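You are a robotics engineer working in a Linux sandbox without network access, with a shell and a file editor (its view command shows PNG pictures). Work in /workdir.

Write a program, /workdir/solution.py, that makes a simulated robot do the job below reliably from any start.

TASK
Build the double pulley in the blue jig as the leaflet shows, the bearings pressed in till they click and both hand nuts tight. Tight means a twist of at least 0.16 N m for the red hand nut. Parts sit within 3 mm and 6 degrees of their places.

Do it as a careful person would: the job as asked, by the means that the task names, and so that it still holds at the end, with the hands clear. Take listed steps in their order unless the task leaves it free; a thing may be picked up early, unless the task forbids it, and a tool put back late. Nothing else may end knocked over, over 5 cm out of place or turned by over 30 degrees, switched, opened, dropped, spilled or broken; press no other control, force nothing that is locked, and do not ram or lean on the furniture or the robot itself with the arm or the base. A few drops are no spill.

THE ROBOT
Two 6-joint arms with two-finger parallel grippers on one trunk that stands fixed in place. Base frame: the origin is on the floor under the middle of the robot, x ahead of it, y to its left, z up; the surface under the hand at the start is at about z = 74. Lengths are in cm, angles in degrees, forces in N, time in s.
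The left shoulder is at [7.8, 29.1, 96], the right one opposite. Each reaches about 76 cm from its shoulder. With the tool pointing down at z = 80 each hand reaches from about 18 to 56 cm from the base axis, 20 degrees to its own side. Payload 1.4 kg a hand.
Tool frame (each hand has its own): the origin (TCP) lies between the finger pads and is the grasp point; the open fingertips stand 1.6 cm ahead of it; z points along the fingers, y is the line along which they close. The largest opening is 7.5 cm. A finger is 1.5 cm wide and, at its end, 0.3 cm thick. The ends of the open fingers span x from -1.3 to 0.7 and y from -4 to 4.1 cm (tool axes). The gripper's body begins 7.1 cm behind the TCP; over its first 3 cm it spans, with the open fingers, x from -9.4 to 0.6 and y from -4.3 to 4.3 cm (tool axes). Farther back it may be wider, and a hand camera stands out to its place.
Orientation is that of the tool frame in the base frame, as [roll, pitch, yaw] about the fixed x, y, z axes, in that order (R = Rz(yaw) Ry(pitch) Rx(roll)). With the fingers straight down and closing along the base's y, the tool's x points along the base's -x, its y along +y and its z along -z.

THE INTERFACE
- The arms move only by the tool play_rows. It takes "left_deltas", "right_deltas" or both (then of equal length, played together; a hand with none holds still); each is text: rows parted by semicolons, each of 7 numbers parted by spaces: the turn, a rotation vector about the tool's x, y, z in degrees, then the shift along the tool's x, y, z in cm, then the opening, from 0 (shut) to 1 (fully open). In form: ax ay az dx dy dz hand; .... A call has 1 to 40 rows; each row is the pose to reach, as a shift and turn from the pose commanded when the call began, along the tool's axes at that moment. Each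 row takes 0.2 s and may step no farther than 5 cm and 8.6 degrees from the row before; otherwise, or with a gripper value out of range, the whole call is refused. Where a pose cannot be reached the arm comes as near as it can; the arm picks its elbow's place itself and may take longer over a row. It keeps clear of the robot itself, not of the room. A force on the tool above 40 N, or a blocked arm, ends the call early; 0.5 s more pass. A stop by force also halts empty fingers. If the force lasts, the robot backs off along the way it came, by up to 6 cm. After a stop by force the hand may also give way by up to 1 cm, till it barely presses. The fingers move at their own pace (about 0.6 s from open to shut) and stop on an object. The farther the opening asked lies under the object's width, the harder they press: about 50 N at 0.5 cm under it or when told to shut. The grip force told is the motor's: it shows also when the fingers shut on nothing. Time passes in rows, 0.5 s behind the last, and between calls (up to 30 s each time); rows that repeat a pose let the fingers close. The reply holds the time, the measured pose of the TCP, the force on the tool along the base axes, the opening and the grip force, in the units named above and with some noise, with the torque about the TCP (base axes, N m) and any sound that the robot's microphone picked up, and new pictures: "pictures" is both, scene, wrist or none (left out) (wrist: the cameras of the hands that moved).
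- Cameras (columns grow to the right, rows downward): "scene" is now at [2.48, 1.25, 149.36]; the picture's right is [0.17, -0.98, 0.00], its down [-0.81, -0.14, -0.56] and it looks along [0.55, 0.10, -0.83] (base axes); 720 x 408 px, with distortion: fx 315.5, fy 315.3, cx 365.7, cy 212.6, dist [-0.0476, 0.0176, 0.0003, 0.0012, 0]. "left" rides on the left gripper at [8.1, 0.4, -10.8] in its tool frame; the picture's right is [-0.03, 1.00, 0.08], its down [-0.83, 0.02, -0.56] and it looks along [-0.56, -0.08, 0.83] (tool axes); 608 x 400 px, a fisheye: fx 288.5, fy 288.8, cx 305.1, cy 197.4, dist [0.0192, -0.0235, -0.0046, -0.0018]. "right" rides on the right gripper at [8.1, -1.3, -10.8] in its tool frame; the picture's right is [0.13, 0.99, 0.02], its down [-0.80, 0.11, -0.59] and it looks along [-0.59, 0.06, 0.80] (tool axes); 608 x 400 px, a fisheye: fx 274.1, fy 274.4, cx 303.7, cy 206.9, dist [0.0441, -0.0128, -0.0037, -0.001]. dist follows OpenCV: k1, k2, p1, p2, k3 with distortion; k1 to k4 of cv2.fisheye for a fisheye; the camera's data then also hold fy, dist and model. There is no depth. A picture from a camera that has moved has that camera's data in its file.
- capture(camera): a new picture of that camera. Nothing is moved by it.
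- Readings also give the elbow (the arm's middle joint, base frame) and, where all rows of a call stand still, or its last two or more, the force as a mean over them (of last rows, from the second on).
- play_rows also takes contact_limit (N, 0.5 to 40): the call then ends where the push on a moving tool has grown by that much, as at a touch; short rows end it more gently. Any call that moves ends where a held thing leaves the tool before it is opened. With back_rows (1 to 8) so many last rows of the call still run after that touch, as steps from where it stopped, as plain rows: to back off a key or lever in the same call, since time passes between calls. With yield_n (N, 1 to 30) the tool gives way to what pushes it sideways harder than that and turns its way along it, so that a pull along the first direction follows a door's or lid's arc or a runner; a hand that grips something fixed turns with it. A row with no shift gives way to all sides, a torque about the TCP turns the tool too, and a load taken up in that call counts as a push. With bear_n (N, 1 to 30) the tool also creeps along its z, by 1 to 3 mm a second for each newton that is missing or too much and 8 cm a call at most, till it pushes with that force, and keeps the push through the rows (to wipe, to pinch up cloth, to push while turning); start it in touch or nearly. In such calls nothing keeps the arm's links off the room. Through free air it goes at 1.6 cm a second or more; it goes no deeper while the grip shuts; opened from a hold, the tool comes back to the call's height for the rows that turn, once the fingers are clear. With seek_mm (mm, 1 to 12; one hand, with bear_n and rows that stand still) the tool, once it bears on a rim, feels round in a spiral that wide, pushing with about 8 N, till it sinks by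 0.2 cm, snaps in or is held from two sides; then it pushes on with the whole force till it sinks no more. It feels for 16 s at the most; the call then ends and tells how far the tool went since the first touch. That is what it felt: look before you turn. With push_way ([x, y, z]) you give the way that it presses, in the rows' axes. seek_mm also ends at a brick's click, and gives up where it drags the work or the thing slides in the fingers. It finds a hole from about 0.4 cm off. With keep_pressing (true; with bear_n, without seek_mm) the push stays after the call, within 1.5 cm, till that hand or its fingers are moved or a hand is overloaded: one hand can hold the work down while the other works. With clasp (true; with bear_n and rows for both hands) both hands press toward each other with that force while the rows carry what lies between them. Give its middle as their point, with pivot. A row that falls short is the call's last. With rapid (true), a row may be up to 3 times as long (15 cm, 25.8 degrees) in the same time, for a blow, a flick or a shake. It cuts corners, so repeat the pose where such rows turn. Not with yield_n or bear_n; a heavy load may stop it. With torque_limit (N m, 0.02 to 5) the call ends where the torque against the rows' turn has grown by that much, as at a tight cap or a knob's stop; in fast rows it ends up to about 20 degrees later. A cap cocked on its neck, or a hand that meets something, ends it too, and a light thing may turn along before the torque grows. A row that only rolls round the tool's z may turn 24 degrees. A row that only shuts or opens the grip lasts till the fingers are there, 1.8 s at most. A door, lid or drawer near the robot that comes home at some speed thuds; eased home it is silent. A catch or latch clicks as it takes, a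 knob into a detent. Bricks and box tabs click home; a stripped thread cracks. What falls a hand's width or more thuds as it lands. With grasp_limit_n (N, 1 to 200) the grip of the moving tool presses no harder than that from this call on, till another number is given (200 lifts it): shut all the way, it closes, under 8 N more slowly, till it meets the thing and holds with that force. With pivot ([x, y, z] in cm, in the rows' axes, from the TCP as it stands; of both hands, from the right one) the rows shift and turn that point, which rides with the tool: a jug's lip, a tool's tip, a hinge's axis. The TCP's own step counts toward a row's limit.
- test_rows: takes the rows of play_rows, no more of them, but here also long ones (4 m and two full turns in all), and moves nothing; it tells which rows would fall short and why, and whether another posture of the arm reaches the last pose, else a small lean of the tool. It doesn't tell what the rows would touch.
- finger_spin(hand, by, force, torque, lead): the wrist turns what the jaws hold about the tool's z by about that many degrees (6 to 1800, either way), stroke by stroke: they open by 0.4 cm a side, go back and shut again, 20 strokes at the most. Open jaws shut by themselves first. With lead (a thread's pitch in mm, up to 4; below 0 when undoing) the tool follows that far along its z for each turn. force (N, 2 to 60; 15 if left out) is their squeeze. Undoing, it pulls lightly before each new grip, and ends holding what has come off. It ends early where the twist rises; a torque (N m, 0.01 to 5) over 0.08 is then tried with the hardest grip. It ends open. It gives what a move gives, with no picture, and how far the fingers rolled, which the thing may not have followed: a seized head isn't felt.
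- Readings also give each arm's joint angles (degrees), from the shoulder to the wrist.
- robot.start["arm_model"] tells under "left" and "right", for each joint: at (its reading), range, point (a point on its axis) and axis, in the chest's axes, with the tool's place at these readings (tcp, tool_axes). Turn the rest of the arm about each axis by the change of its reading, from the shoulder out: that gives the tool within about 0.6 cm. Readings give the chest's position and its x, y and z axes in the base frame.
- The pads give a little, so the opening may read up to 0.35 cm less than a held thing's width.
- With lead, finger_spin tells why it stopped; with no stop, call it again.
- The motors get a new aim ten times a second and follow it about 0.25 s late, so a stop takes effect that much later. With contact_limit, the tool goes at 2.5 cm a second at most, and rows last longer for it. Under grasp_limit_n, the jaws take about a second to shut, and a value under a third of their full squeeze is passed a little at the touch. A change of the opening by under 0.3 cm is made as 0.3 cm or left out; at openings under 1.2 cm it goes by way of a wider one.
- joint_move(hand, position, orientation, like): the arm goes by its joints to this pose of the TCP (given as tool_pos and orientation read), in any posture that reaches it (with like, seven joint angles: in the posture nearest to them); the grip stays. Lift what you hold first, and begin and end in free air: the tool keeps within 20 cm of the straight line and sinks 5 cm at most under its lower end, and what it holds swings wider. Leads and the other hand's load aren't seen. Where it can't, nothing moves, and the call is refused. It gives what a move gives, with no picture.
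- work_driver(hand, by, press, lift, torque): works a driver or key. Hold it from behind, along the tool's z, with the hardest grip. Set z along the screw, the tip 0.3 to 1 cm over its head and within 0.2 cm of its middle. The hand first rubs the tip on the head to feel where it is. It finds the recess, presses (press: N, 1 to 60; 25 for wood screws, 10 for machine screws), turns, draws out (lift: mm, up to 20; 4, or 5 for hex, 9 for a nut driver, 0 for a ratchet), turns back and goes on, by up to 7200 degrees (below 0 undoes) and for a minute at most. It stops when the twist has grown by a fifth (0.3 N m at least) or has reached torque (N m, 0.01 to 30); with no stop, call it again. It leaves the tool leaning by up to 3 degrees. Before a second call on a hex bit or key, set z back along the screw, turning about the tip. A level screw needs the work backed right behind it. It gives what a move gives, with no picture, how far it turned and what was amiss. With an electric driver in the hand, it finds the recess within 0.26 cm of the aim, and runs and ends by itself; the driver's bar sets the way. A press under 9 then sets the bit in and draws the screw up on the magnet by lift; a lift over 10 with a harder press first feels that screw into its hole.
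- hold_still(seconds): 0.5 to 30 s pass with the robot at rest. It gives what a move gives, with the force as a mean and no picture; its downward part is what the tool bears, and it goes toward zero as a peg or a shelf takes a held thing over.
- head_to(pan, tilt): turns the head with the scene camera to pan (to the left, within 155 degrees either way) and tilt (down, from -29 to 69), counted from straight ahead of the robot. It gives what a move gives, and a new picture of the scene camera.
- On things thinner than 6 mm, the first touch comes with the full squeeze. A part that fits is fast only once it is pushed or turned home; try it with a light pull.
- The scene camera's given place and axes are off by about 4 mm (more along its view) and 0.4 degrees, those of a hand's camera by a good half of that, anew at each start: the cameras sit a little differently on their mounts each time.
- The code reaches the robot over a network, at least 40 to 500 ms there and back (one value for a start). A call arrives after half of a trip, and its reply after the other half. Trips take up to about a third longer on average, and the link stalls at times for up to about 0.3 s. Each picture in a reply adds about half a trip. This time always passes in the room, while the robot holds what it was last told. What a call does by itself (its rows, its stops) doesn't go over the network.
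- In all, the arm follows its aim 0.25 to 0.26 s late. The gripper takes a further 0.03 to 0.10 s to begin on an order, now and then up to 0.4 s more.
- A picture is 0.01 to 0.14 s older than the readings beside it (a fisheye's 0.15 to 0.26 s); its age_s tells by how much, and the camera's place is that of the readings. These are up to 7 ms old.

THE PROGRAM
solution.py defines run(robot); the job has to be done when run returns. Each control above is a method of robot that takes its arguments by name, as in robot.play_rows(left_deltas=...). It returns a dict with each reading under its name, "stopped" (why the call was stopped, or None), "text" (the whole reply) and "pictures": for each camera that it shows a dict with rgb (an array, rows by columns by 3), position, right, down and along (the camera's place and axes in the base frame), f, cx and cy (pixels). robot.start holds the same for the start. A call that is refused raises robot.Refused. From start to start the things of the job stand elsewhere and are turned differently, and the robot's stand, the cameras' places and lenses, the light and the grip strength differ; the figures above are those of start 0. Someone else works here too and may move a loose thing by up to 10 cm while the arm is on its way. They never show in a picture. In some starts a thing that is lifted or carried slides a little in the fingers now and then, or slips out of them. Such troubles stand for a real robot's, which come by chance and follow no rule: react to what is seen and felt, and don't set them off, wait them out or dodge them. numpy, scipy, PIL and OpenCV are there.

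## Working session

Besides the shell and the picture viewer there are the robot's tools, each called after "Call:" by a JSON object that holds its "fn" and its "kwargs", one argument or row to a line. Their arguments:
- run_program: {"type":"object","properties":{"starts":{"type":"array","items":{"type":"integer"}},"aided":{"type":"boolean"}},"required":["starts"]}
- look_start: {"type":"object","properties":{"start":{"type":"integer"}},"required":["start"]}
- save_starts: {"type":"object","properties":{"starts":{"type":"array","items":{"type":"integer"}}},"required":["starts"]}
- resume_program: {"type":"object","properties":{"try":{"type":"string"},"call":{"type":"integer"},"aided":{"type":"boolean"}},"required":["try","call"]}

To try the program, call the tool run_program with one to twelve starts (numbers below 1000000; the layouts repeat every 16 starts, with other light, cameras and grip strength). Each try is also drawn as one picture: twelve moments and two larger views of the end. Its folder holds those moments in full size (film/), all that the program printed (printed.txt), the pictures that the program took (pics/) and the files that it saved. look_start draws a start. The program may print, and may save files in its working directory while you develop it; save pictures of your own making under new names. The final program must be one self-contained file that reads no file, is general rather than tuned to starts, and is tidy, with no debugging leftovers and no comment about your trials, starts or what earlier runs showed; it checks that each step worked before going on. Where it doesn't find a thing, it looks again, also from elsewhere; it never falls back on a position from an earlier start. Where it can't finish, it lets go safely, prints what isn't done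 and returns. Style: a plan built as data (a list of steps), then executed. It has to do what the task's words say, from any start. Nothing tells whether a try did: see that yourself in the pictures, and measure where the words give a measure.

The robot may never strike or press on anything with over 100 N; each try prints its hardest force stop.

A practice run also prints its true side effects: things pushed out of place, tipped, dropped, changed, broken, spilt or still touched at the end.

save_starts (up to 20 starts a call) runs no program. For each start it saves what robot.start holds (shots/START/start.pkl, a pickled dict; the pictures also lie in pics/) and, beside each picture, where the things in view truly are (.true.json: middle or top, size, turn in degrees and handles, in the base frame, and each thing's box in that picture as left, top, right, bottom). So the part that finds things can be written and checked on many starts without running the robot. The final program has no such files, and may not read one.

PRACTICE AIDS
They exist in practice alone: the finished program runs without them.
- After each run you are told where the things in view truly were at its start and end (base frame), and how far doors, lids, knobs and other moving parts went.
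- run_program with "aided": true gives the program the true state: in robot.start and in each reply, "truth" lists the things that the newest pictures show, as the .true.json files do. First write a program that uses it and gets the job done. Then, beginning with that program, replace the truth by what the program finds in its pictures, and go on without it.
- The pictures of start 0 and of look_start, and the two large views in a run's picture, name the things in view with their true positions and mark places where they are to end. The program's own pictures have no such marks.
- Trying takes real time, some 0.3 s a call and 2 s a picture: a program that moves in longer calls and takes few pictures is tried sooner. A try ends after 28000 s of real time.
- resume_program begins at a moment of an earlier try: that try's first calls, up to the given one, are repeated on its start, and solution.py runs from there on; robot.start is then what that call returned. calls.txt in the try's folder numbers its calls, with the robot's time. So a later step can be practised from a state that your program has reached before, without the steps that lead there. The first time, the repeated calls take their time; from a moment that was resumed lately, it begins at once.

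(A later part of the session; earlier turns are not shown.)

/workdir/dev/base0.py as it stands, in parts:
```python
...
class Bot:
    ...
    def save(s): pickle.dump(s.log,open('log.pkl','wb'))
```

Call:
{"fn": "run_program", "kwargs": {
  "starts": [6],
  "aided": true
}}

```text
start 6: the program ran to its end; ended at 82 s after 74 calls; force stops 0; side effects: none; picture: runs/006_start6/film.png
truly, at the start (base frame, cm): studded side plate middle [54.4, 37.4, 76.4], turned -11.0 degrees; orange cable guard middle [33.5, 27.5, 75.3], turned -29.0 degrees; drilled side plate middle [51.9, -21.8, 74.6], turned -65.0 degrees; brass bush middle [46.6, 24.8, 74.3], turned -55.0 degrees; black pulley wheel middle [37.9, 35.9, 74.3], turned -4.0 degrees; white spacer middle [45.1, 19.1, 73.7], turned 48.0 degrees; brass bush middle [31.6, 13.5, 74.3], turned 45.0 degrees; black pulley wheel middle [39.2, -21.2, 74.3], turned 107.0 degrees; white spacer middle [36.8, -9.8, 73.7], turned -110.0 degrees; ball bearing middle [53.0, 8.4, 73.7], turned -149.0 degrees; red hand nut middle [32.4, -31.1, 74.4], turned -173.0 degrees; ball bearing middle [30.9, 8.7, 73.7], turned -105.0 degrees; red hand nut middle [33.0, 0.2, 74.4], turned 67.0 degrees; plate rest middle [52.2, -22.1, 73.8], turned -92.0 degrees
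truly, at the end (base frame, cm): studded side plate middle [54.4, 37.4, 76.4], turned -11.0 degrees; orange cable guard middle [33.5, 27.5, 75.3], turned -29.0 degrees; drilled side plate middle [51.9, -21.8, 74.6], turned -65.0 degrees; brass bush middle [46.6, 24.8, 74.3], turned -55.0 degrees; black pulley wheel middle [37.9, 35.9, 74.3], turned -4.0 degrees; white spacer middle [45.1, 19.1, 73.7], turned 48.0 degrees; brass bush middle [31.6, 13.5, 74.3], turned 45.0 degrees; black pulley wheel middle [39.2, -21.2, 74.3], turned 107.0 degrees; white spacer middle [36.8, -9.8, 73.7], turned -110.0 degrees; ball bearing middle [53.0, 8.4, 73.7], turned -149.0 degrees; red hand nut middle [32.4, -31.1, 74.4], turned -173.0 degrees; ball bearing middle [30.9, 8.7, 73.7], turned -105.0 degrees; red hand nut middle [33.0, 0.2, 74.4], turned 67.0 degrees; leaflet middle [72.0, 3.9, 86.0], turned -99.0 degrees; plate rest middle [52.2, -22.1, 73.8], turned -92.0 degrees
.03] op 7.5 0.1
bush3 t 32.2 pos [48.62 24.55 78.13] err [ 0.04  0.   -0.17] [ 0.11  0.19 -0.04] F [2.7, -0.6, -0.7] M [0.0, 0.03, 0.01] op 7.5 0.0
wheel4 t 35.4 pos [37.85 35.98 83.44] err [-0.05  0.08  0.04] [ 0.36 -0.34 -0.03] F [-0.5, -0.2, -0.1] M [-0.01, -0.01, -0.05] op 7.5 0.1
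wheel4 t 37.1 pos [39.64 36.27 77.94] err [-0.23  0.01  0.04] [ 0.23 -0.16 -0.04] F [-2.7, -0.5, 0.4] M [-0.01, 0.01, -0.02] op 7.5 0.1
wheel4 t 39.0 pos [39.87 36.32 78.29] err [ 0.    0.06 -0.11] [-0.14  0.28 -0.04] F [-0.4, 0.3, 0.7] M [0.01, 0.05, -0.02] op 7.5 0.1
spacer5 t 42.6 pos [45.11 19.02 82.34] err [ 0.01 -0.08  0.14] [-0.32 -0.43  0.04] F [-5.9, 2.2, 0.1] M [-0.04, -0.06, 0.04] op 7.5 0.1
spacer5 t 44.4 pos [47.11 18.47 77.18] err [ 0.08 -0.09  0.48] [-0.3  -0.33  0.14] F [-1.7, 0.5, 1.2] M [-0.01, 0.07, 0.01] op 7.5 0.1
spacer5 t 46.3 pos [46.59 18.57 77.64] err [-0.44  0.01  0.44] [ 0.03  1.34 -0.55] F [-0.8, 1.1, 6.9] M [-0.22, 0.25, -0.13] op 7.49 0.1
bearing9 t 50.6 pos [53.17  8.5  82.43] err [0.17 0.1  0.23] [-0.35 -0.28  0.05] F [-6.0, 2.9, 0.1] M [0.03, -0.05, 0.02] op 7.5 0.0
refused [54.82  7.56 76.7 ] it found no way there; nothing moved
bearing9 t 53.1 pos [55.13  7.46 77.3 ] err [ 0.31 -0.1   0.1 ] [ 0.06 -0.25 -0.  ] F [3.0, -1.4, -0.6] M [0.0, -0.04, 0.02] op 7.5 0.0
bearing11 t 56.4 pos [30.72  8.66 82.11] err [-0.18 -0.04 -0.09] [0.52 0.61 0.44] F [3.9, -3.7, -2.2] M [-0.04, 0.03, -0.03] op 7.5 0.0
bearing11 t 58.1 pos [32.21  7.51 76.71] err [-0.21  0.11  0.01] [-0.02  0.28  0.01] F [-0.2, 0.6, 0.1] M [0.06, 0.02, 0.03] op 7.5 0.0
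bearing11 t 60.0 pos [32.44  7.41 77.1 ] err [ 0.02  0.01 -0.1 ] [0.45 0.27 0.26] F [3.5, -2.2, -3.0] M [0.06, 0.05, -0.02] op 7.5 0.0
nut12 t 66.0 pos [32.97  0.31 83.78] err [-0.03  0.11  0.18] [ 0.3  -0.27  0.4 ] F [2.2, 2.5, 0.3] M [-0.05, 0.06, 0.03] op 7.5 0.1
nut12 t 67.7 pos [33.98  1.56 78.15] err [-0.35 -0.13  0.05] [-0.23  0.34  0.31] F [-2.6, -3.0, 2.0] M [-0.07, 0.05, 0.06] op 7.5 0.0
nut12 t 69.7 pos [34.28  1.83 78.45] err [-0.05  0.14 -0.15] [-0.13  0.45  0.17] F [3.5, 3.0, -2.3] M [-0.07, 0.07, 0.03] op 7.5 0.0
jig t 75.7 pos [47.02  2.36 83.36] err [ 0.02 -0.64  0.36] [-0.42 -0.8  -0.62] F [-6.0, 4.1, 0.3] M [-0.08, -0.03, 0.02] op 7.5 0.0
jig t 77.3 pos [48.6   1.75 77.48] err [-0.07 -0.15 -0.02] [ 0.11  0.17 -0.33] F [-5.9, 4.1, 0.4] M [-0.03, -0.01, 0.0] op 7.5 0.0
jig t 79.5 pos [48.82  1.74 77.93] err [ 0.15 -0.16 -0.07] [-0.12 -0.04 -0.09] F [4.0, -1.4, 1.9] M [-0.06, 0.14, -0.08] op 7.49 0.1
```

```bash
cd /workdir && cat > dev/mont.py <<'E'
import pickle,sys,numpy as np,cv2
from PIL import Image
def mont(items,out,cols=3,crop=None,scale=1):
    ims=[]
    for name,im in items:
        if im.shape[1]==608: im=im[::-1,::-1]
        if crop: im=im[crop[1]:crop[3],crop[0]:crop[2]]
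        im=cv2.resize(np.ascontiguousarray(im),None,fx=scale,fy=scale,interpolation=cv2.INTER_CUBIC)
        cv2.putText(im,name,(3,14),0,0.5,(255,255,0),1); ims.append(im)
    H=max(i.shape[0] for i in ims);W=max(i.shape[1] for i in ims)
    ims=[np.pad(i,((0,H-i.shape[0]),(0,W-i.shape[1]),(0,0))) for i in ims]
    while len(ims)%cols: ims.append(ims[0]*0)
    Image.fromarray(np.vstack([np.hstack(ims[i:i+cols]) for i in range(0,len(ims),cols)])).save(out)
E
python3 - <<'E'
import sys; sys.path.insert(0,'dev')
from mont import *
L=pickle.load(open('runs/006_start6/log.pkl','rb'))
it=[(n,list(r['pictures'].values())[0]['rgb']) for n,r,c in L]
print([n for n,_ in it])
mont(it[:9],'dev/v0.png'); mont(it[9:20],'dev/v1.png',crop=(184,100,424,320),scale=2,cols=4); mont(it[20:26],'dev/v2.png',crop=(204,120,404,320),scale=2.5); mont(it[26:],'dev/v3.png',cols=2,scale=1.3)
E
```

```text
['plate0_0', 'plate0_1', 'plate0_2', 'guard1_0', 'guard1_1', 'guard1_2', 'plate2_0', 'plate2_1', 'plate2_2', 'bush3_0', 'bush3_1', 'bush3_2', 'wheel4_0', 'wheel4_1', 'wheel4_2', 'spacer5_0', 'spacer5_1', 'spacer5_2', 'bearing9_0', 'bearing9_2', 'bearing11_0', 'bearing11_1', 'bearing11_2', 'nut12_0', 'nut12_1', 'nut12_2', 'jig_0', 'jig_1', 'jig_2']
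```

View /workdir/dev/v0.png

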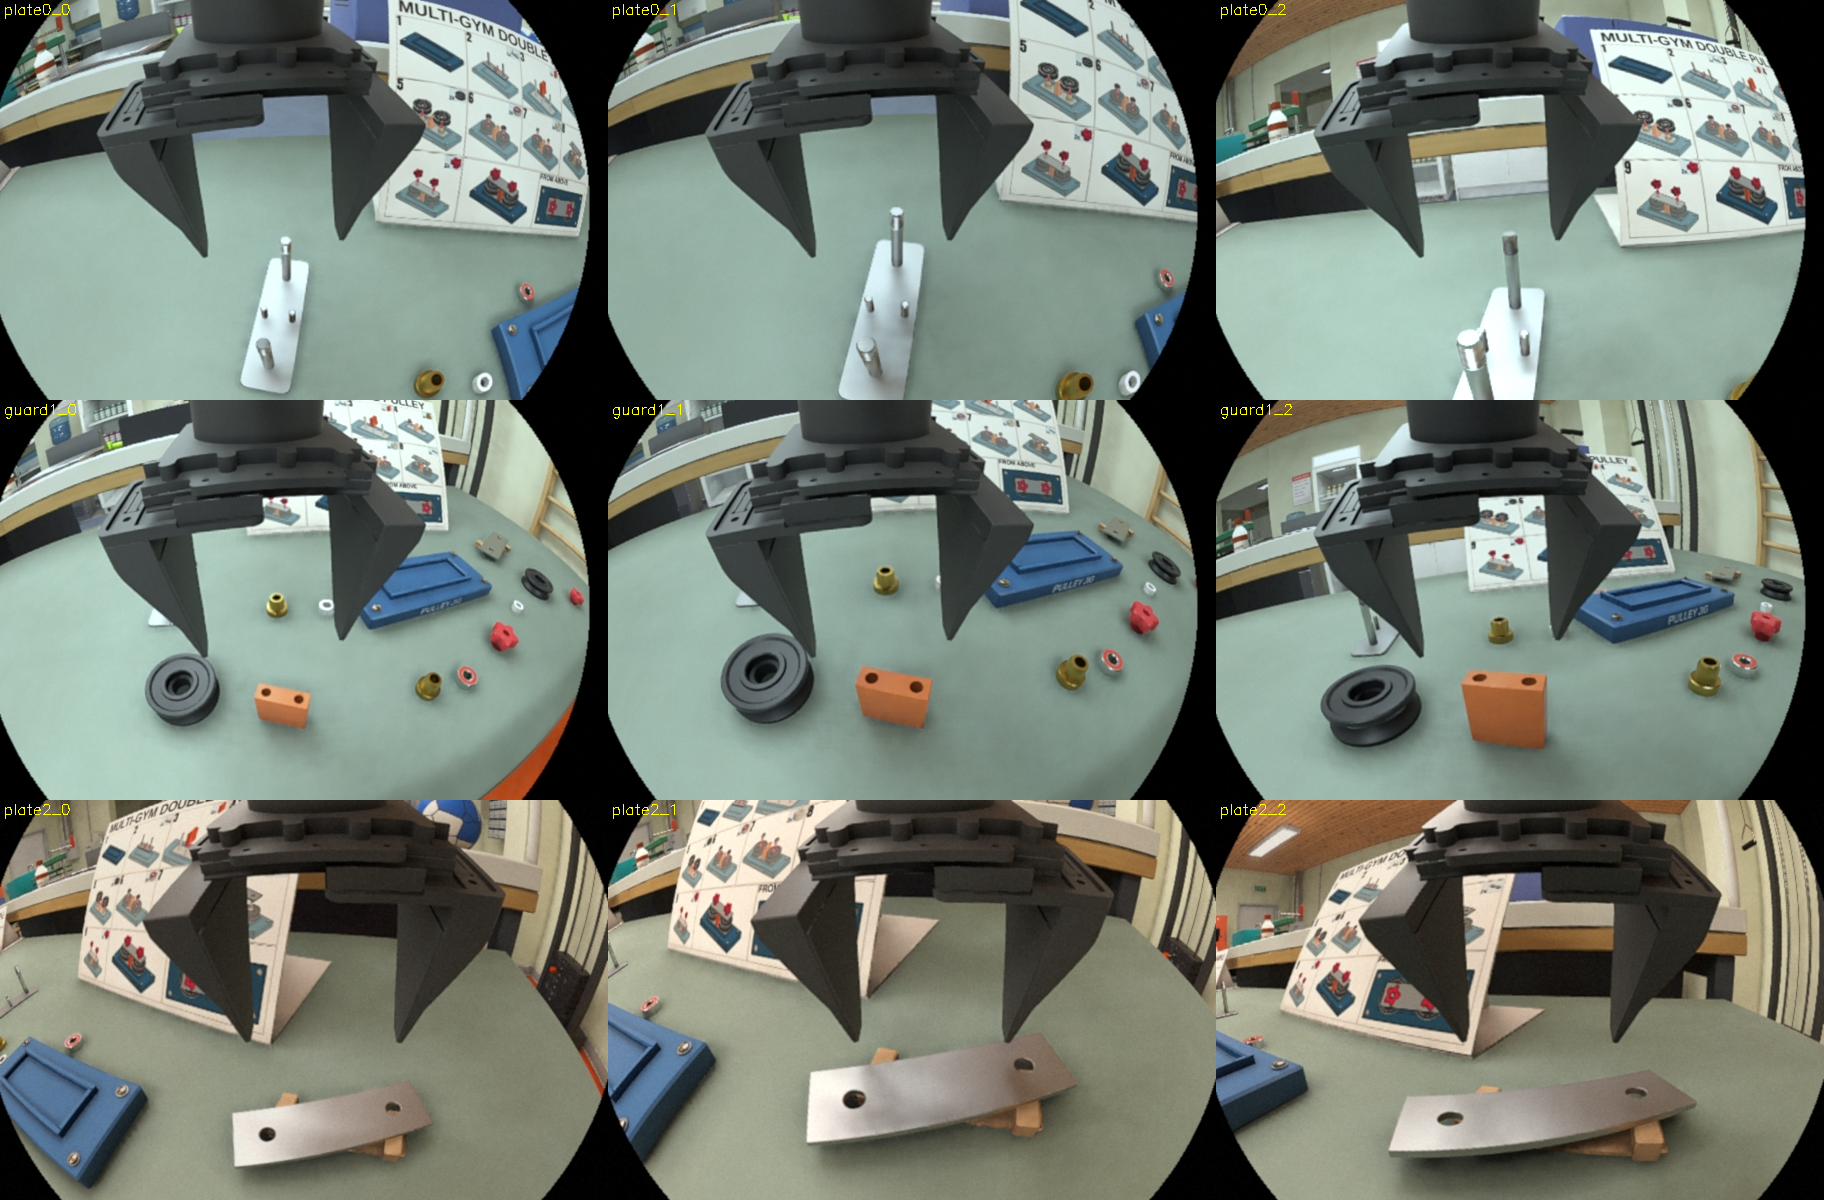

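View /workdir/dev/v1.png

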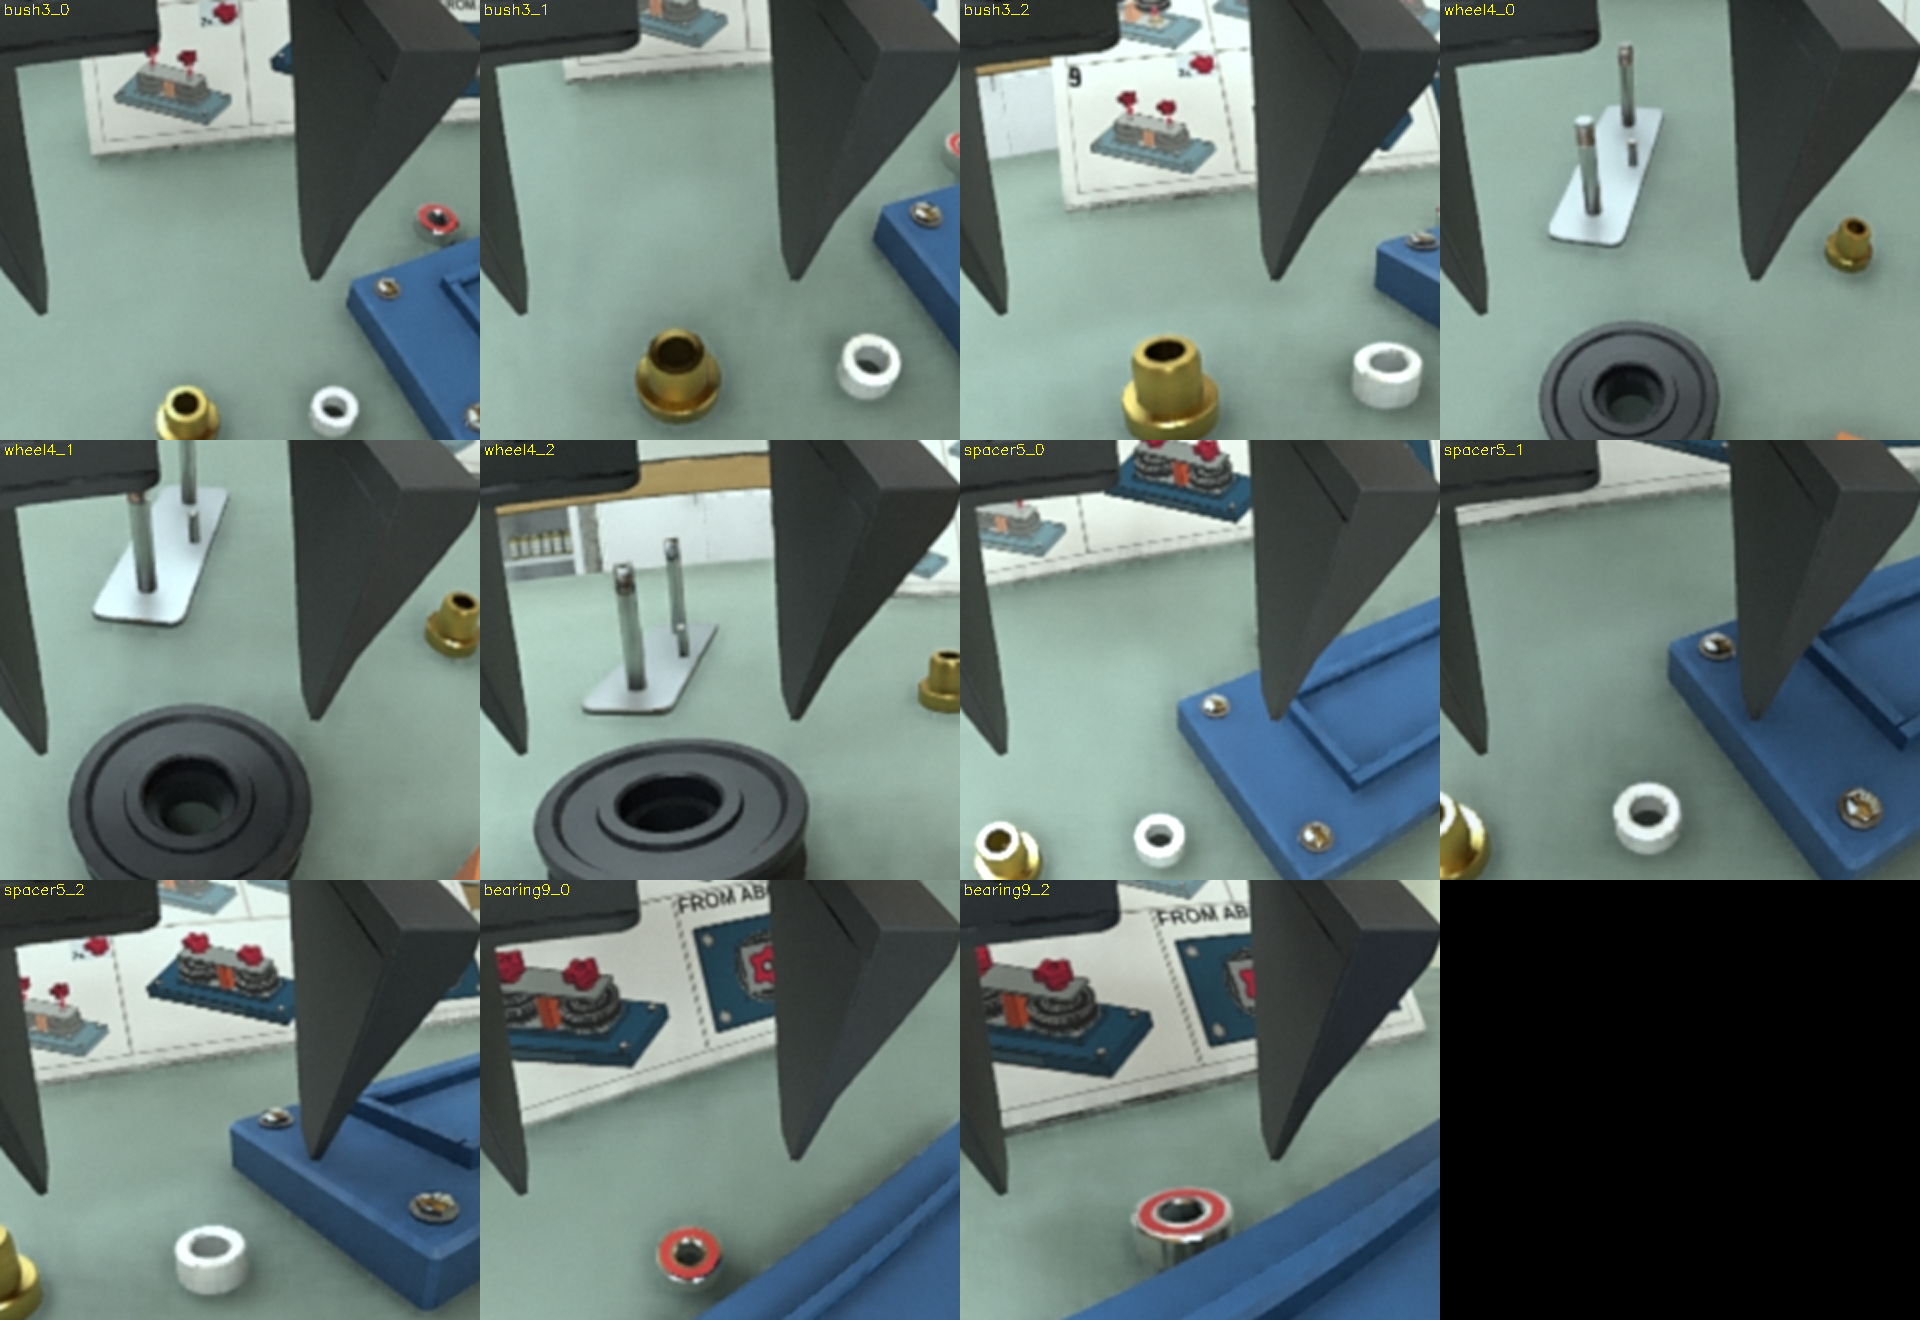

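View /workdir/dev/v2.png

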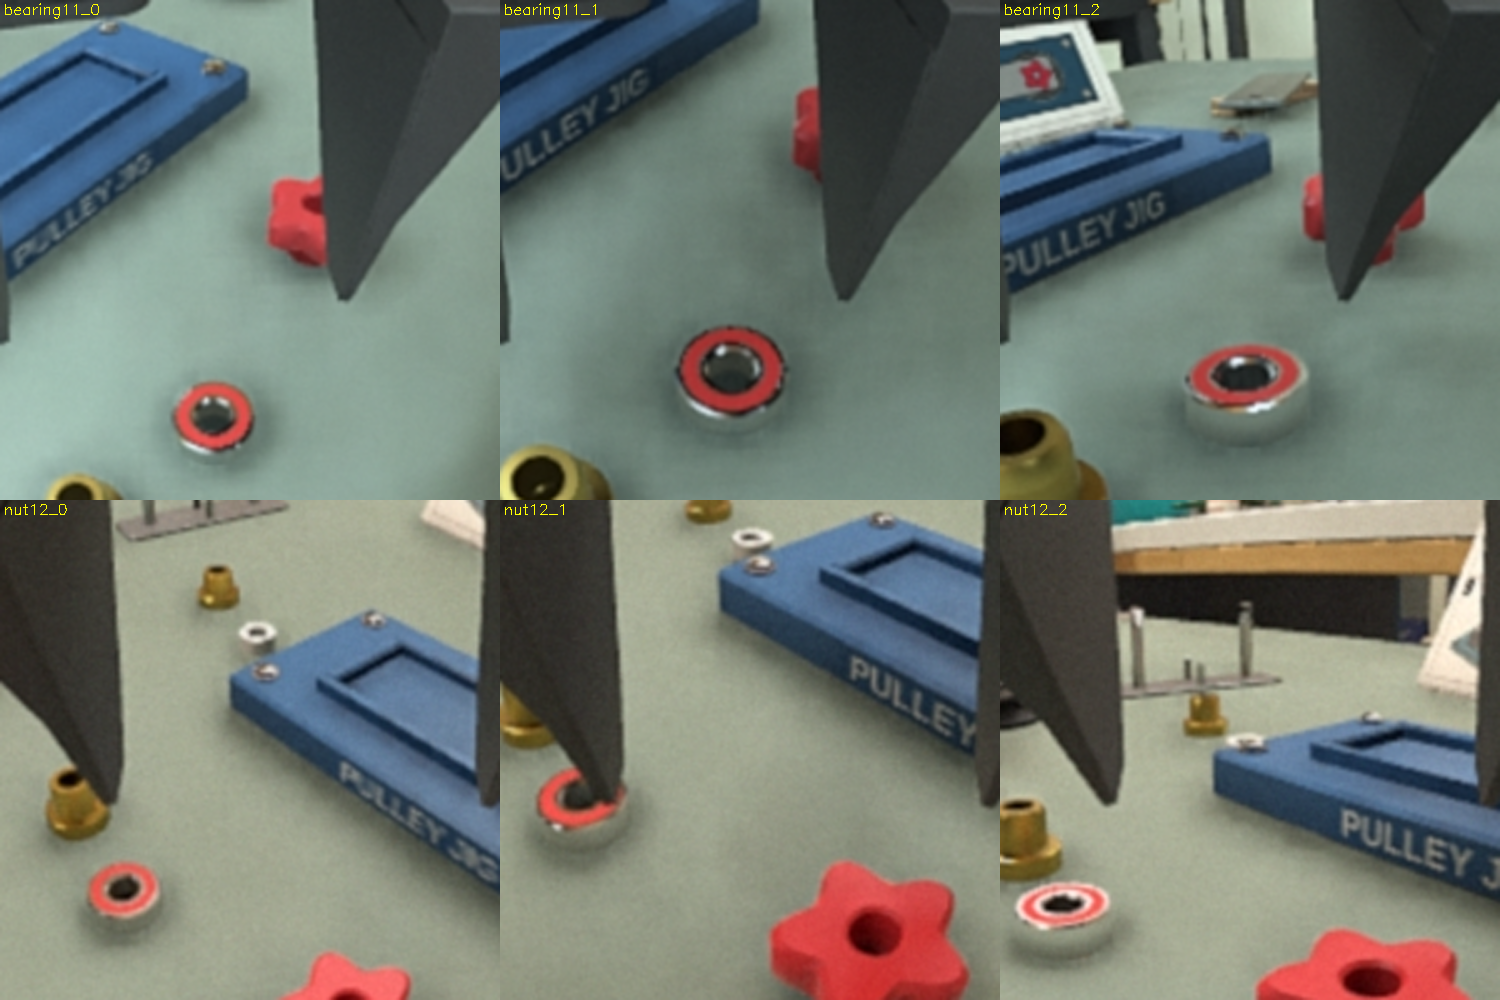

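View /workdir/dev/v3.png

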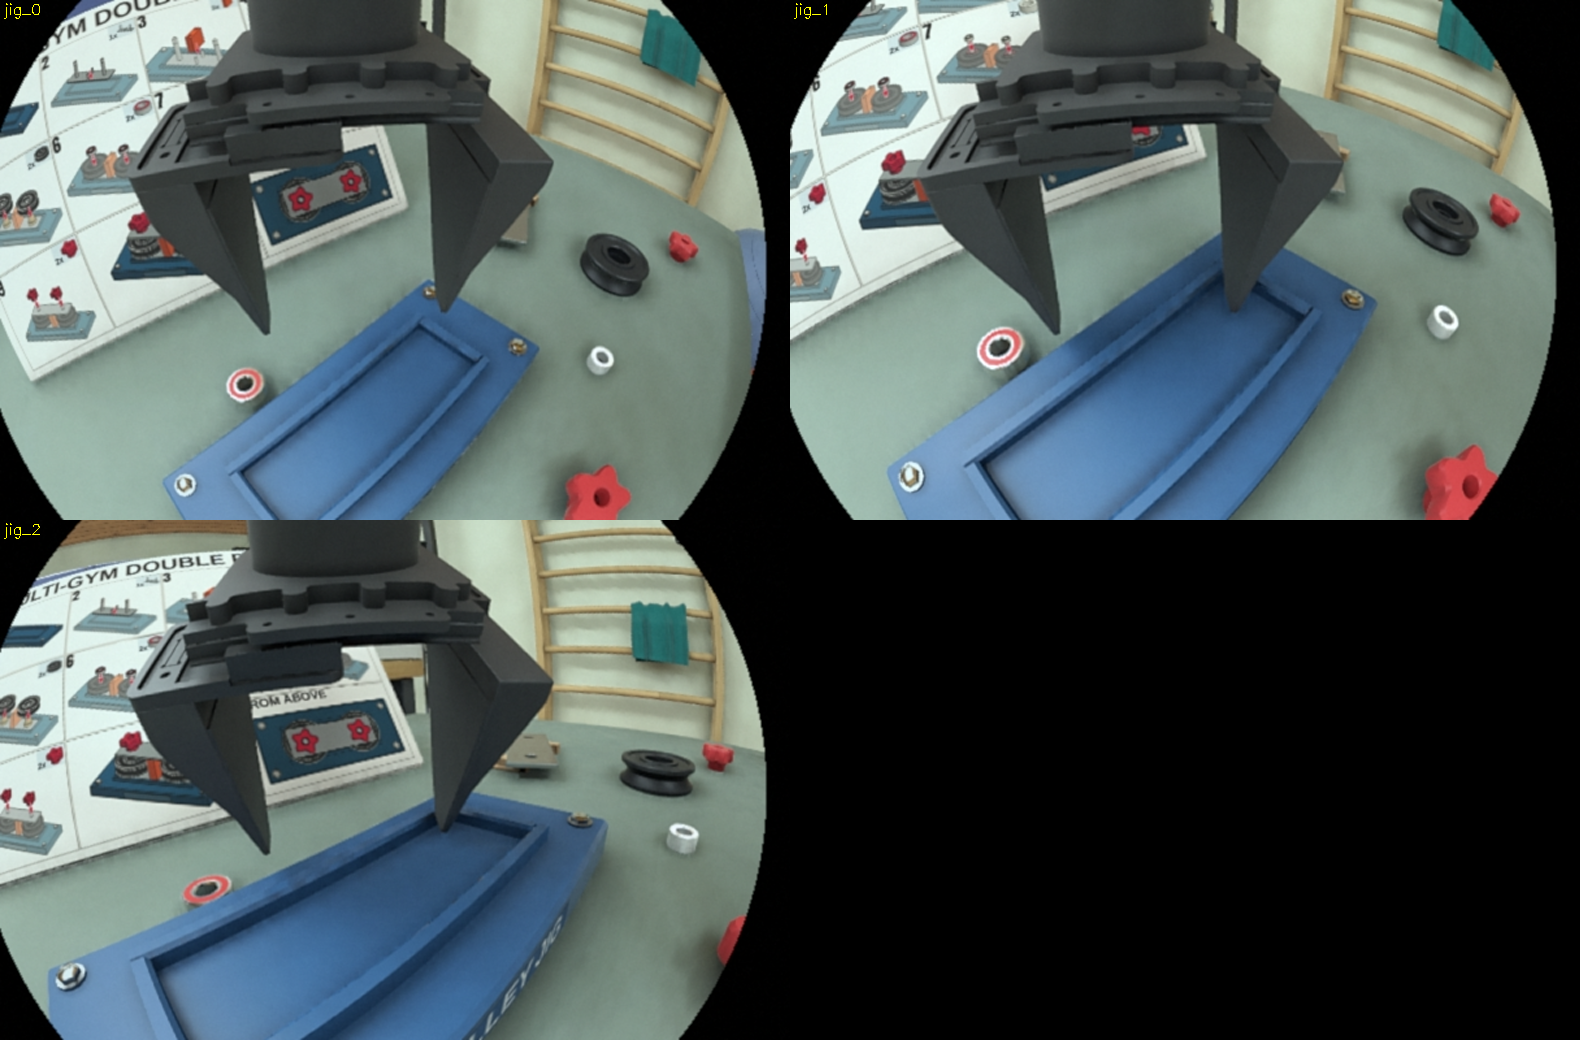

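```bash
cd /workdir && cat > dev/cam0.py <<'E'
import numpy as np
from scipy.spatial.transform import Rotation as Rot
np.set_printoptions(precision=2,suppress=True,linewidth=170)
def campose(p):
    R=np.array([p['right'],p['down'],p['along']]).T; u,_,v=np.linalg.svd(R); return np.array(p['position']),u@v
def projc(p,X):
    X=np.atleast_2d(X);k=p['dist']
    if p['model']=='fisheye':
        r=np.hypot(X[:,0],X[:,1])+1e-12; t=np.arctan2(r,X[:,2]); t2=t*t
        s=t*(1+t2*(k[0]+t2*(k[1]+t2*(k[2]+t2*k[3]))))/r; x,y=X[:,0]*s,X[:,1]*s
    else:
        a,b=X[:,0]/X[:,2],X[:,1]/X[:,2]; r2=a*a+b*b; s=1+r2*(k[0]+r2*(k[1]+r2*k[4]))
        x=a*s+2*k[2]*a*b+k[3]*(r2+2*a*a); y=b*s+k[2]*(r2+2*b*b)+2*k[3]*a*b
    return np.c_[x*p['f']+p['cx'],y*p['fy']+p['cy']]
E
python3 - <<'E'
import sys; sys.path.insert(0,'dev')
from cam0 import *
import pickle
from scipy.optimize import least_squares
L=pickle.load(open('runs/006_start6/log.pkl','rb'))
print(L[3][1]['truth'][:3])
for n,r,c in L:
    h,p=list(r['pictures'].items())[0]
    t,R=campose(p); tcp=np.array(r[h+'_tool_pos']); Rt=Rot.from_euler('xyz',r[h+'_orientation'],degrees=True).as_matrix()
    T=[a for a in r['truth'] if 'box' in a and a['name'].split()[-1] in('bush','wheel','spacer','bearing','nut','guard')]
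    if len(T)<5: continue
    X=np.array([a['centre'] for a in T]);U=np.array([[(a['box'][0]+a['box'][2])/2,(a['box'][1]+a['box'][3])/2] for a in T])
    def f(x):
        Q=Rot.from_rotvec(x[3:]).as_matrix(); return (projc(p,(X-(tcp+x[:3]+Q@(t-tcp)))@(Q@R))-U).ravel()
    s=least_squares(f,np.zeros(6),loss='cauchy',f_scale=1.5)
    print(n.ljust(12),h,len(T),s.x[:3],np.degrees(s.x[3:]),'tool',Rt.T@np.degrees(s.x[3:]),np.median(np.abs(s.fun)).round(2),r[h+'_joint angles'])
E
```

```text
[{'name': 'studded side plate', 'centre': [54.4, 37.4, 76.4], 'size': [13.6, 4.3, 6.3], 'yaw': -11.0, 'tilt': 0, 'foot_top_z': [73.3, 79.5]}, {'name': 'orange cable guard', 'centre': [33.5, 27.5, 75.3], 'size': [1.4, 4.1, 4.0], 'yaw': -29.0, 'tilt': 0, 'foot_top_z': [73.3, 77.3]}, {'name': 'drilled side plate', 'centre': [51.9, -21.8, 74.6], 'size': [13.6, 4.3, 0.4], 'yaw': -65.0, 'tilt': 0, 'foot_top_z': [74.4, 74.8]}]
```

```bash
cd /workdir && ls runs/006_start6/pics | head -12; python3 - <<'E'
import sys; sys.path.insert(0,'dev')
from cam0 import *
import pickle,json
from scipy.optimize import least_squares
for st in list(range(0,12))+[19,35,51,67]:
  r=pickle.load(open(f'shots/{st}/start.pkl','rb'))
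  for h in ('left','right','scene'):
    p=r['pictures'][h]
    t,R=campose(p)
    if h=='scene': tcp=t;Rt=R
    else: tcp=np.array(r[h+'_tool_pos']); Rt=Rot.from_euler('xyz',r[h+'_orientation'],degrees=True).as_matrix()
    T=[a for a in json.load(open(f'shots/{st}/pics/000_{h}.true.json'))['things'] if 'box' in a and a['name'].split()[-1] in('bush','wheel','spacer','bearing','nut','guard')]
    if len(T)<5: continue
    X=np.array([a['centre'] for a in T]);U=np.array([[(a['box'][0]+a['box'][2])/2,(a['box'][1]+a['box'][3])/2] for a in T])
    def f(x):
        Q=Rot.from_rotvec(x[3:]).as_matrix(); return (projc(p,(X-(tcp+x[:3]+Q@(t-tcp)))@(Q@R))-U).ravel()
    s=least_squares(f,np.zeros(6),loss='soft_l1',f_scale=1.5)
    s=least_squares(f,s.x,loss='cauchy',f_scale=1.)
    if h!='scene': print(st,h,len(T),s.x[:3],np.degrees(s.x[3:]),np.median(np.abs(s.fun)).round(2),np.median(np.abs(f(np.zeros(6)))).round(1),'cam',Rt.T@(t-tcp),Rt.T@R[:,2],Rt.T@R[:,0],p['f'],p['rgb'].shape[:2])
E
```

```text
000_left.json
000_left.png
000_right.json
000_right.png
000_scene.json
000_scene.png
003_left.json
003_left.png
006_left.json
006_left.png
008_left.json
008_left.png
0 left 10 [-0.57  0.13  0.28] [-1.7   0.63  1.02] 0.37 4.1 cam [  8.06   0.4  -10.89] [-0.56 -0.08  0.83] [-0.02  1.    0.08] 288.5 (400, 608)
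0 right 10 [ 0.24 -0.01  0.35] [-3.18 -0.34 -0.72] 0.46 7.8 cam [  8.07  -1.22 -10.82] [-0.59  0.06  0.8 ] [0.13 0.99 0.02] 274.1 (400, 608)
1 left 10 [-0.33 -0.05 -0.1 ] [ 0.55 -1.99  0.74] 0.37 3.7 cam [  8.94   0.34 -11.25] [-0.62 -0.08  0.78] [-0.19  0.98 -0.05] 271.4 (400, 608)
1 right 10 [ 0.71 -0.06  0.1 ] [-0.39 -1.05 -0.12] 0.29 4.3 cam [  8.31  -0.47 -11.1 ] [-0.58  0.07  0.81] [0.15 0.99 0.02] 290.2 (400, 608)
2 left 11 [-0.43  0.66 -0.28] [-0.09 -0.94 -1.71] 0.29 2.4 cam [  7.62   1.03 -10.72] [-0.65 -0.12  0.75] [-0.1   0.99  0.06] 290.1 (400, 608)
2 right 10 [-0.16 -0.16  0.36] [-1.34  1.49  0.3 ] 0.34 5.1 cam [  7.93  -0.5  -10.69] [-0.62  0.06  0.78] [0.1  1.   0.01] 269.1 (400, 608)
3 left 11 [-0.22 -0.16 -0.4 ] [ 0.38 -2.3   2.75] 0.21 7.1 cam [  8.68   0.73 -11.16] [-0.64 -0.1   0.76] [-0.15  0.99  0.01] 281.5 (400, 608)
3 right 10 [-0.8   0.06 -0.16] [ 1.22 -0.64 -2.53] 0.35 2.8 cam [  7.98  -0.97 -10.95] [-0.61  0.13  0.78] [ 0.17  0.98 -0.03] 272.2 (400, 608)
4 left 9 [-0.16  0.1  -0.36] [-0.47 -0.58  0.31] 0.34 0.9 cam [  8.3    1.15 -10.78] [-0.59 -0.12  0.8 ] [-0.07  0.99  0.1 ] 276.5 (400, 608)
4 right 10 [-0.11  0.27 -0.35] [1.76 1.87 2.41] 0.37 8.9 cam [  7.89  -0.14 -11.03] [-0.55  0.03  0.84] [0.05 1.   0.  ] 266.8 (400, 608)
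5 left 10 [0.9  0.64 0.84] [4.65 1.98 2.73] 0.43 9.2 cam [  8.18   0.93 -11.09] [-0.59 -0.04  0.81] [-0.05  1.    0.02] 268.0 (400, 608)
5 right 10 [ 0.24 -0.17 -0.49] [-0.67 -4.57 -2.07] 0.53 9.6 cam [  8.32  -0.95 -10.81] [-0.66  0.01  0.75] [-0.    1.   -0.01] 284.6 (400, 608)
6 left 10 [-0.52  0.48 -0.16] [ 1.45  0.47 -1.03] 0.53 6.2 cam [  8.52   0.86 -11.11] [-0.64 -0.12  0.76] [-0.16  0.99  0.02] 270.4 (400, 608)
6 right 11 [-0.34  1.11  0.06] [ 2.47 -3.9  -1.29] 0.48 13.5 cam [  8.05  -0.12 -10.67] [-0.67  0.09  0.74] [ 0.06  1.   -0.07] 282.2 (400, 608)
7 left 11 [ 0.23  0.29 -0.36] [-0.68 -0.09  1.54] 0.36 2.9 cam [  7.71   0.24 -10.84] [-0.62 -0.03  0.78] [-0.04  1.    0.  ] 249.8 (400, 608)
7 right 9 [ 0.09 -0.32 -0.15] [-0.26  0.99  0.95] 0.43 3.7 cam [  7.99  -0.13 -10.87] [-0.56  0.08  0.82] [ 0.11  0.99 -0.02] 275.5 (400, 608)
8 left 10 [-0.13  0.25  0.17] [ 0.59  2.05 -2.64] 0.58 4.8 cam [  8.26   0.82 -10.85] [-0.59 -0.03  0.8 ] [-0.09  1.   -0.03] 272.5 (400, 608)
8 right 10 [-0.99  1.05 -0.13] [ 2.32 -1.84  1.3 ] 0.43 8.3 cam [  7.87  -0.65 -11.06] [-0.6 -0.   0.8] [-0.01  1.   -0.01] 260.5 (400, 608)
9 left 9 [0.21 0.03 0.1 ] [-0.61 -3.84 -2.42] 0.25 4.5 cam [  7.91   0.71 -10.66] [-0.57 -0.08  0.82] [-0.09  1.    0.04] 278.1 (400, 608)
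9 right 11 [-0.14 -0.81 -0.27] [-0.49 -0.17  2.87] 0.46 3.7 cam [  8.38  -1.37 -11.26] [-0.65  0.1   0.75] [ 0.07  1.   -0.07] 285.1 (400, 608)
10 left 9 [-0.57 -0.1   0.04] [-1.78 -2.32 -3.47] 0.48 7.8 cam [  7.83   0.88 -10.78] [-0.56 -0.07  0.83] [-0.04  1.    0.05] 280.9 (400, 608)
10 right 11 [-0.15 -0.22 -0.28] [ 0.4   0.27 -3.16] 0.56 7.8 cam [  8.31  -0.3  -11.1 ] [-0.56  0.06  0.83] [ 0.04  1.   -0.04] 264.9 (400, 608)
11 left 9 [0.24 0.01 0.24] [ 2.17 -0.67  1.72] 0.29 6.4 cam [  8.1    1.17 -10.99] [-0.62 -0.11  0.77] [-0.14  0.99  0.03] 264.2 (400, 608)
11 right 9 [-0.14  0.09  0.2 ] [-0.63 -0.5   0.09] 0.3 1.1 cam [  7.69  -0.73 -10.75] [-0.6   0.12  0.79] [ 0.19  0.98 -0.  ] 267.6 (400, 608)
19 left 11 [-0.54 -0.61 -0.48] [ 0.72 -2.78  2.65] 0.19 5.8 cam [  8.83   0.34 -11.2 ] [-0.57 -0.09  0.82] [-0.12  0.99  0.03] 266.9 (400, 608)
19 right 11 [-0.86 -0.38 -0.33] [-0.55 -0.34 -2.19] 0.37 6.4 cam [  8.37  -0.28 -10.9 ] [-0.55  0.12  0.83] [ 0.08  0.99 -0.08] 267.9 (400, 608)
35 left 11 [-0.86 -0.08  0.01] [ 0.67 -2.7   2.98] 0.29 7.2 cam [  7.69   1.24 -10.75] [-0.59 -0.05  0.8 ] [-0.14  0.99 -0.04] 268.9 (400, 608)
35 right 10 [-0.46  0.01 -0.59] [-0.98 -0.43 -2.35] 0.27 5.9 cam [  7.6   -0.35 -10.72] [-0.56  0.07  0.83] [0.14 0.99 0.01] 263.8 (400, 608)
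51 left 11 [-0.46 -0.05 -0.1 ] [ 0.81 -2.15  2.29] 0.37 8.5 cam [  7.94   0.45 -10.96] [-0.59 -0.07  0.81] [-0.04  1.    0.06] 282.9 (400, 608)
51 right 11 [-0.28 -0.18 -0.84] [-0.6  -0.24 -2.62] 0.32 5.2 cam [  8.42  -1.13 -11.21] [-0.55  0.12  0.83] [ 0.05  0.99 -0.11] 276.2 (400, 608)
67 left 11 [-0.56  0.07 -0.01] [ 0.27 -1.78  2.72] 0.34 8.6 cam [  8.35   0.23 -11.21] [-0.56 -0.1   0.82] [-0.09  0.99  0.05] 275.0 (400, 608)
67 right 10 [-0.24 -0.18 -0.4 ] [-0.98 -0.31 -2.53] 0.23 5.7 cam [  8.43  -1.08 -10.8 ] [-0.55  0.1   0.83] [ 0.13  0.99 -0.03] 276.4 (400, 608)
```

```bash
cd /workdir && cat > dev/ik2.py <<'E'
import numpy as np
from scipy.spatial.transform import Rotation as Rot
def rot(a,deg): return Rot.from_rotvec(np.asarray(a,float)*np.radians(deg)).as_matrix()
def tool(yaw,pitch,lean=0): return rot([0,0,1],yaw)@rot([1,0,0],lean)@rot([0,1,0],-pitch)@np.diag([-1.,1,-1])
def ik(p,R,base=np.array([6,-30,96.])):
    w=p-R@np.array([4.4,0,16.63])-base      # crossing of wrist yaw and roll axes
    q1=np.arctan2(w[1],w[0]); Q=rot([0,0,1],-np.degrees(q1))@R@np.diag([-1.,1,-1])
    a,b,c=Rot.from_matrix(Q).as_euler('YXZ')
    r=np.hypot(w[0],w[1])-2+7.4*np.sin(a); z=w[2]+7.4*np.cos(a)
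    d=np.hypot(r,z); L1=26.4;L2=np.hypot(24.5,6)
    if d>L1+L2: return None,d
    e=np.arccos(np.clip((d*d-L1*L1-L2*L2)/(2*L1*L2),-1,1))
    q2=np.arctan2(r,z)-np.arctan2(L2*np.sin(e),L1+L2*np.cos(e)); q3=e+np.arctan2(6,24.5)
    q=np.degrees([q1,q2,q3,a+np.pi-q2-q3,np.pi/2-b,-c]); return q,d
RNG=np.array([[-148,173],[-88,118],[2,175],[-88,88],[2,178],[-118,118]])
if __name__=='__main__':
    print(ik(np.array([31.98,-9.62,96.3]),Rot.from_euler('xyz',[179.7,.3,-179.8],degrees=True).as_matrix()))
    print(ik(np.array([66.0, -17.2, 89.61]),Rot.from_euler('xyz',[-179.7, 44.5, 179.7],degrees=True).as_matrix()),'[14.1, 52.3, 0.0, 56.5, 27.7, 100.4, 10.4]')
    ys=range(0,181,15); print('    ',*[f'{y:5d}' for y in ys])
    for t in range(-80,61,10):
        o=[]
        for y in ys:
            ok=[]
            for r in np.arange(10,80,1.):
                q,d=ik(np.array([6+r,-30,76]),tool(y,t))
                if q is not None and d<51 and (q>RNG[:,0]+3).all() and (q<RNG[:,1]-3).all(): ok.append(r)
            o.append(f'{ok[0]:.0f}-{ok[-1]:.0f}' if ok else '  -  ')
        print(f'{t:4d}',*o)
E
python3 dev/ik2.py
python3 - <<'E'
import sys; sys.path.insert(0,'dev')
from cam0 import *
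import pickle,json,cv2
for st in range(16):
    r=pickle.load(open(f'shots/{st}/start.pkl','rb')); T=json.load(open(f'shots/{st}/pics/000_scene.true.json'))['things']
    z=T[0]['foot_top_z'][0]+1.5
    gx,gy=np.meshgrid(np.arange(30,62,.2),np.arange(-60,35,.2),indexing='ij'); X=np.c_[gx.ravel(),gy.ravel(),gx.ravel()*0+z]
    M=0
    for h,p in r['pictures'].items():
        t,R=campose(p); U=projc(p,(X-t)@R).astype(np.float32).reshape(*gx.shape,2)
        im=cv2.remap(p['rgb'],U[...,0],U[...,1],1).astype(float); M=M|((im[...,2]>1.3*im[...,0]+15)&(im[...,2]>1.1*im[...,1])).astype(np.uint8)
    n,l,s,c=cv2.connectedComponentsWithStats(M); k=1+np.argmax(s[1:,4]); rc=cv2.minAreaRect(np.c_[gx[l==k],gy[l==k]].astype(np.float32))
    c=np.array(rc[0]);print(st,c,np.array(rc[1]),round(rc[2]),np.hypot(*(c-[6,30])).round(1),np.hypot(*(c-[6,-30])).round(1))
E
```

```text
(array([33.8371916 , 20.38481935, 84.27163393, 74.92759976, 89.91640915,
       33.63670962]), np.float64(42.1609448601975))
(array([ 14.1000597 ,  52.20906068,  56.68589593,  27.57390118,
       100.33358044,  10.38743256]), np.float64(48.0461548476827)) [14.1, 52.3, 0.0, 56.5, 27.7, 100.4, 10.4]
         0    15    30    45    60    75    90   105   120   135   150   165   180
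 -80 10-11 10-12 10-12 10-14 10-17 10-21 10-27 10-48 10-39 10-26 10-20 10-17   -  
 -70 10-15 10-16 10-17 10-19 10-22 10-28 10-38 10-51 10-47 10-28 10-21 10-17   -  
 -60 10-19 10-20 10-21 10-24 10-28 10-35 10-44 10-53 10-55 10-30 10-22 10-16   -  
 -50 10-24 10-25 10-26 10-29 10-34 10-40 10-47 10-54 10-61 10-31 10-15 10-13   -  
 -40 10-29 10-30 10-31 10-34 10-38 10-44 10-49 10-54 10-60 10-30 10-10   -     -  
 -30 10-34 10-35 10-36 10-39 10-42 10-46 10-50 10-55 10-59 17-28   -     -     -  
 -20 10-40 10-40 10-41 10-43 10-45 10-48 10-51 10-54 12-58 17-24   -     -     -  
 -10 10-44 10-44 10-45 10-46 10-48 10-50 10-52 11-54 13-56 16-18   -     -     -  
   0 10-48 10-48 10-48 10-49 10-50 10-51 11-52 12-53 13-45   -     -     -     -  
  10 11-52 11-52 11-52 11-52 11-52 11-52 11-52 11-52 11-14   -     -     -     -  
  20 16-56 15-56 15-56 14-55 13-54 12-53 11-52 10-51   -     -     -     -     -  
  30 20-61 20-60 18-59 16-58 14-56 11-54 12-52 35-50   -     -     -     -     -  
  40 24-65 24-64 22-63 18-61 13-58 13-55 21-51   -     -     -     -     -     -  
  50 28-68 27-68 25-66 19-63 14-60 19-55 34-50   -     -     -     -     -     -  
  60 33-71 31-70 27-69 14-66 18-61 26-55   -     -     -     -     -     -     -  
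0 [51.69 13.05] [11.97 24.83] 3 48.7 62.8
1 [51.47  3.35] [12.05 22.57] 8 52.7 56.4
2 [51.99  0.76] [23.7  12.59] 87 54.5 55.3
3 [51.1 -9. ] [23.6 12.6] 90 59.6 49.7
4 [ 50.9 -39.4] [23.55 15.08] 58 82.7 45.9
5 [ 50.13 -19.89] [28.81 14.98] 81 66.6 45.3
6 [45.12  3.41] [14.86 25.11] 4 47.3 51.4
7 [53.06  3.28] [11.64 23.03] 6 54.1 57.6
8 [52.76  4.22] [24.33 12.41] 86 53.4 57.9
9 [51.33  9.76] [14.11 24.88] 3 49.6 60.3
10 [ 55.47 -16.11] [21.61 11.7 ] 79 67.6 51.4
11 [ 48.29 -10.68] [23.4  10.87] 80 58.7 46.5
12 [48.91 -4.3 ] [11.32 23.48] 2 54.9 50.0
13 [55.7  9.5] [27.8 12.2] 90 53.8 63.5
14 [44.57  2.74] [15.17 24.64] 15 47.2 50.6
15 [48.3  11.35] [11.93 23.9 ] 5 46.2 59.2
```

```bash
cd /workdir && python3 - <<'E'
import sys; sys.path.insert(0,'dev')
from mont import *
L=pickle.load(open('runs/006_start6/log.pkl','rb'))
D={n:list(r['pictures'].values())[0]['rgb'][::-1,::-1] for n,r,c in L}
def z(n,x,y,w=80,h=80): return (n,cv2.resize(np.ascontiguousarray(D[n][y-h//2:y+h//2,x-w//2:x+w//2]),None,fx=6,fy=6,interpolation=cv2.INTER_NEAREST))
mont([z('plate0_2',275,355),z('plate0_2',295,270),z('bearing11_1',296,272),z('nut12_1',354,300),z('spacer5_2',289,290),z('jig_1',125,360)],'dev/v0.png')
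np.set_printoptions(linewidth=200)
print(D['nut12_1'][296,305:322].T); print(D['guard1_2'][300,322:338].T);print(D['wheel4_1'][282,212:228].T)
E
```

```text
[[135 137 136 135 140 154 175 190 196 203 208 213 217 220 222 223 221]
 [140 140 140 139 139 136 124  98  68  56  54  59  63  70  72  71  68]
 [123 123 123 123 125 123 112  89  63  53  53  57  64  70  71  70  69]]
[[154 155 154 150 141 136 136 127 123 131 133 131 130 131 134 134]
 [ 89  90  90  89  87  95 109 111 116 137 149 151 152 153 156 156]
 [ 49  49  50  50  53  69  91  97 104 126 140 143 143 144 146 147]]
[[138 138 137 136 137 130  84  57  65  70  73  74  74  71  58  42]
 [165 164 163 162 162 150 100  68  72  76  79  80  80  76  63  45]
 [155 155 154 154 154 144  97  67  73  78  81  81  81  77  63  45]]
```

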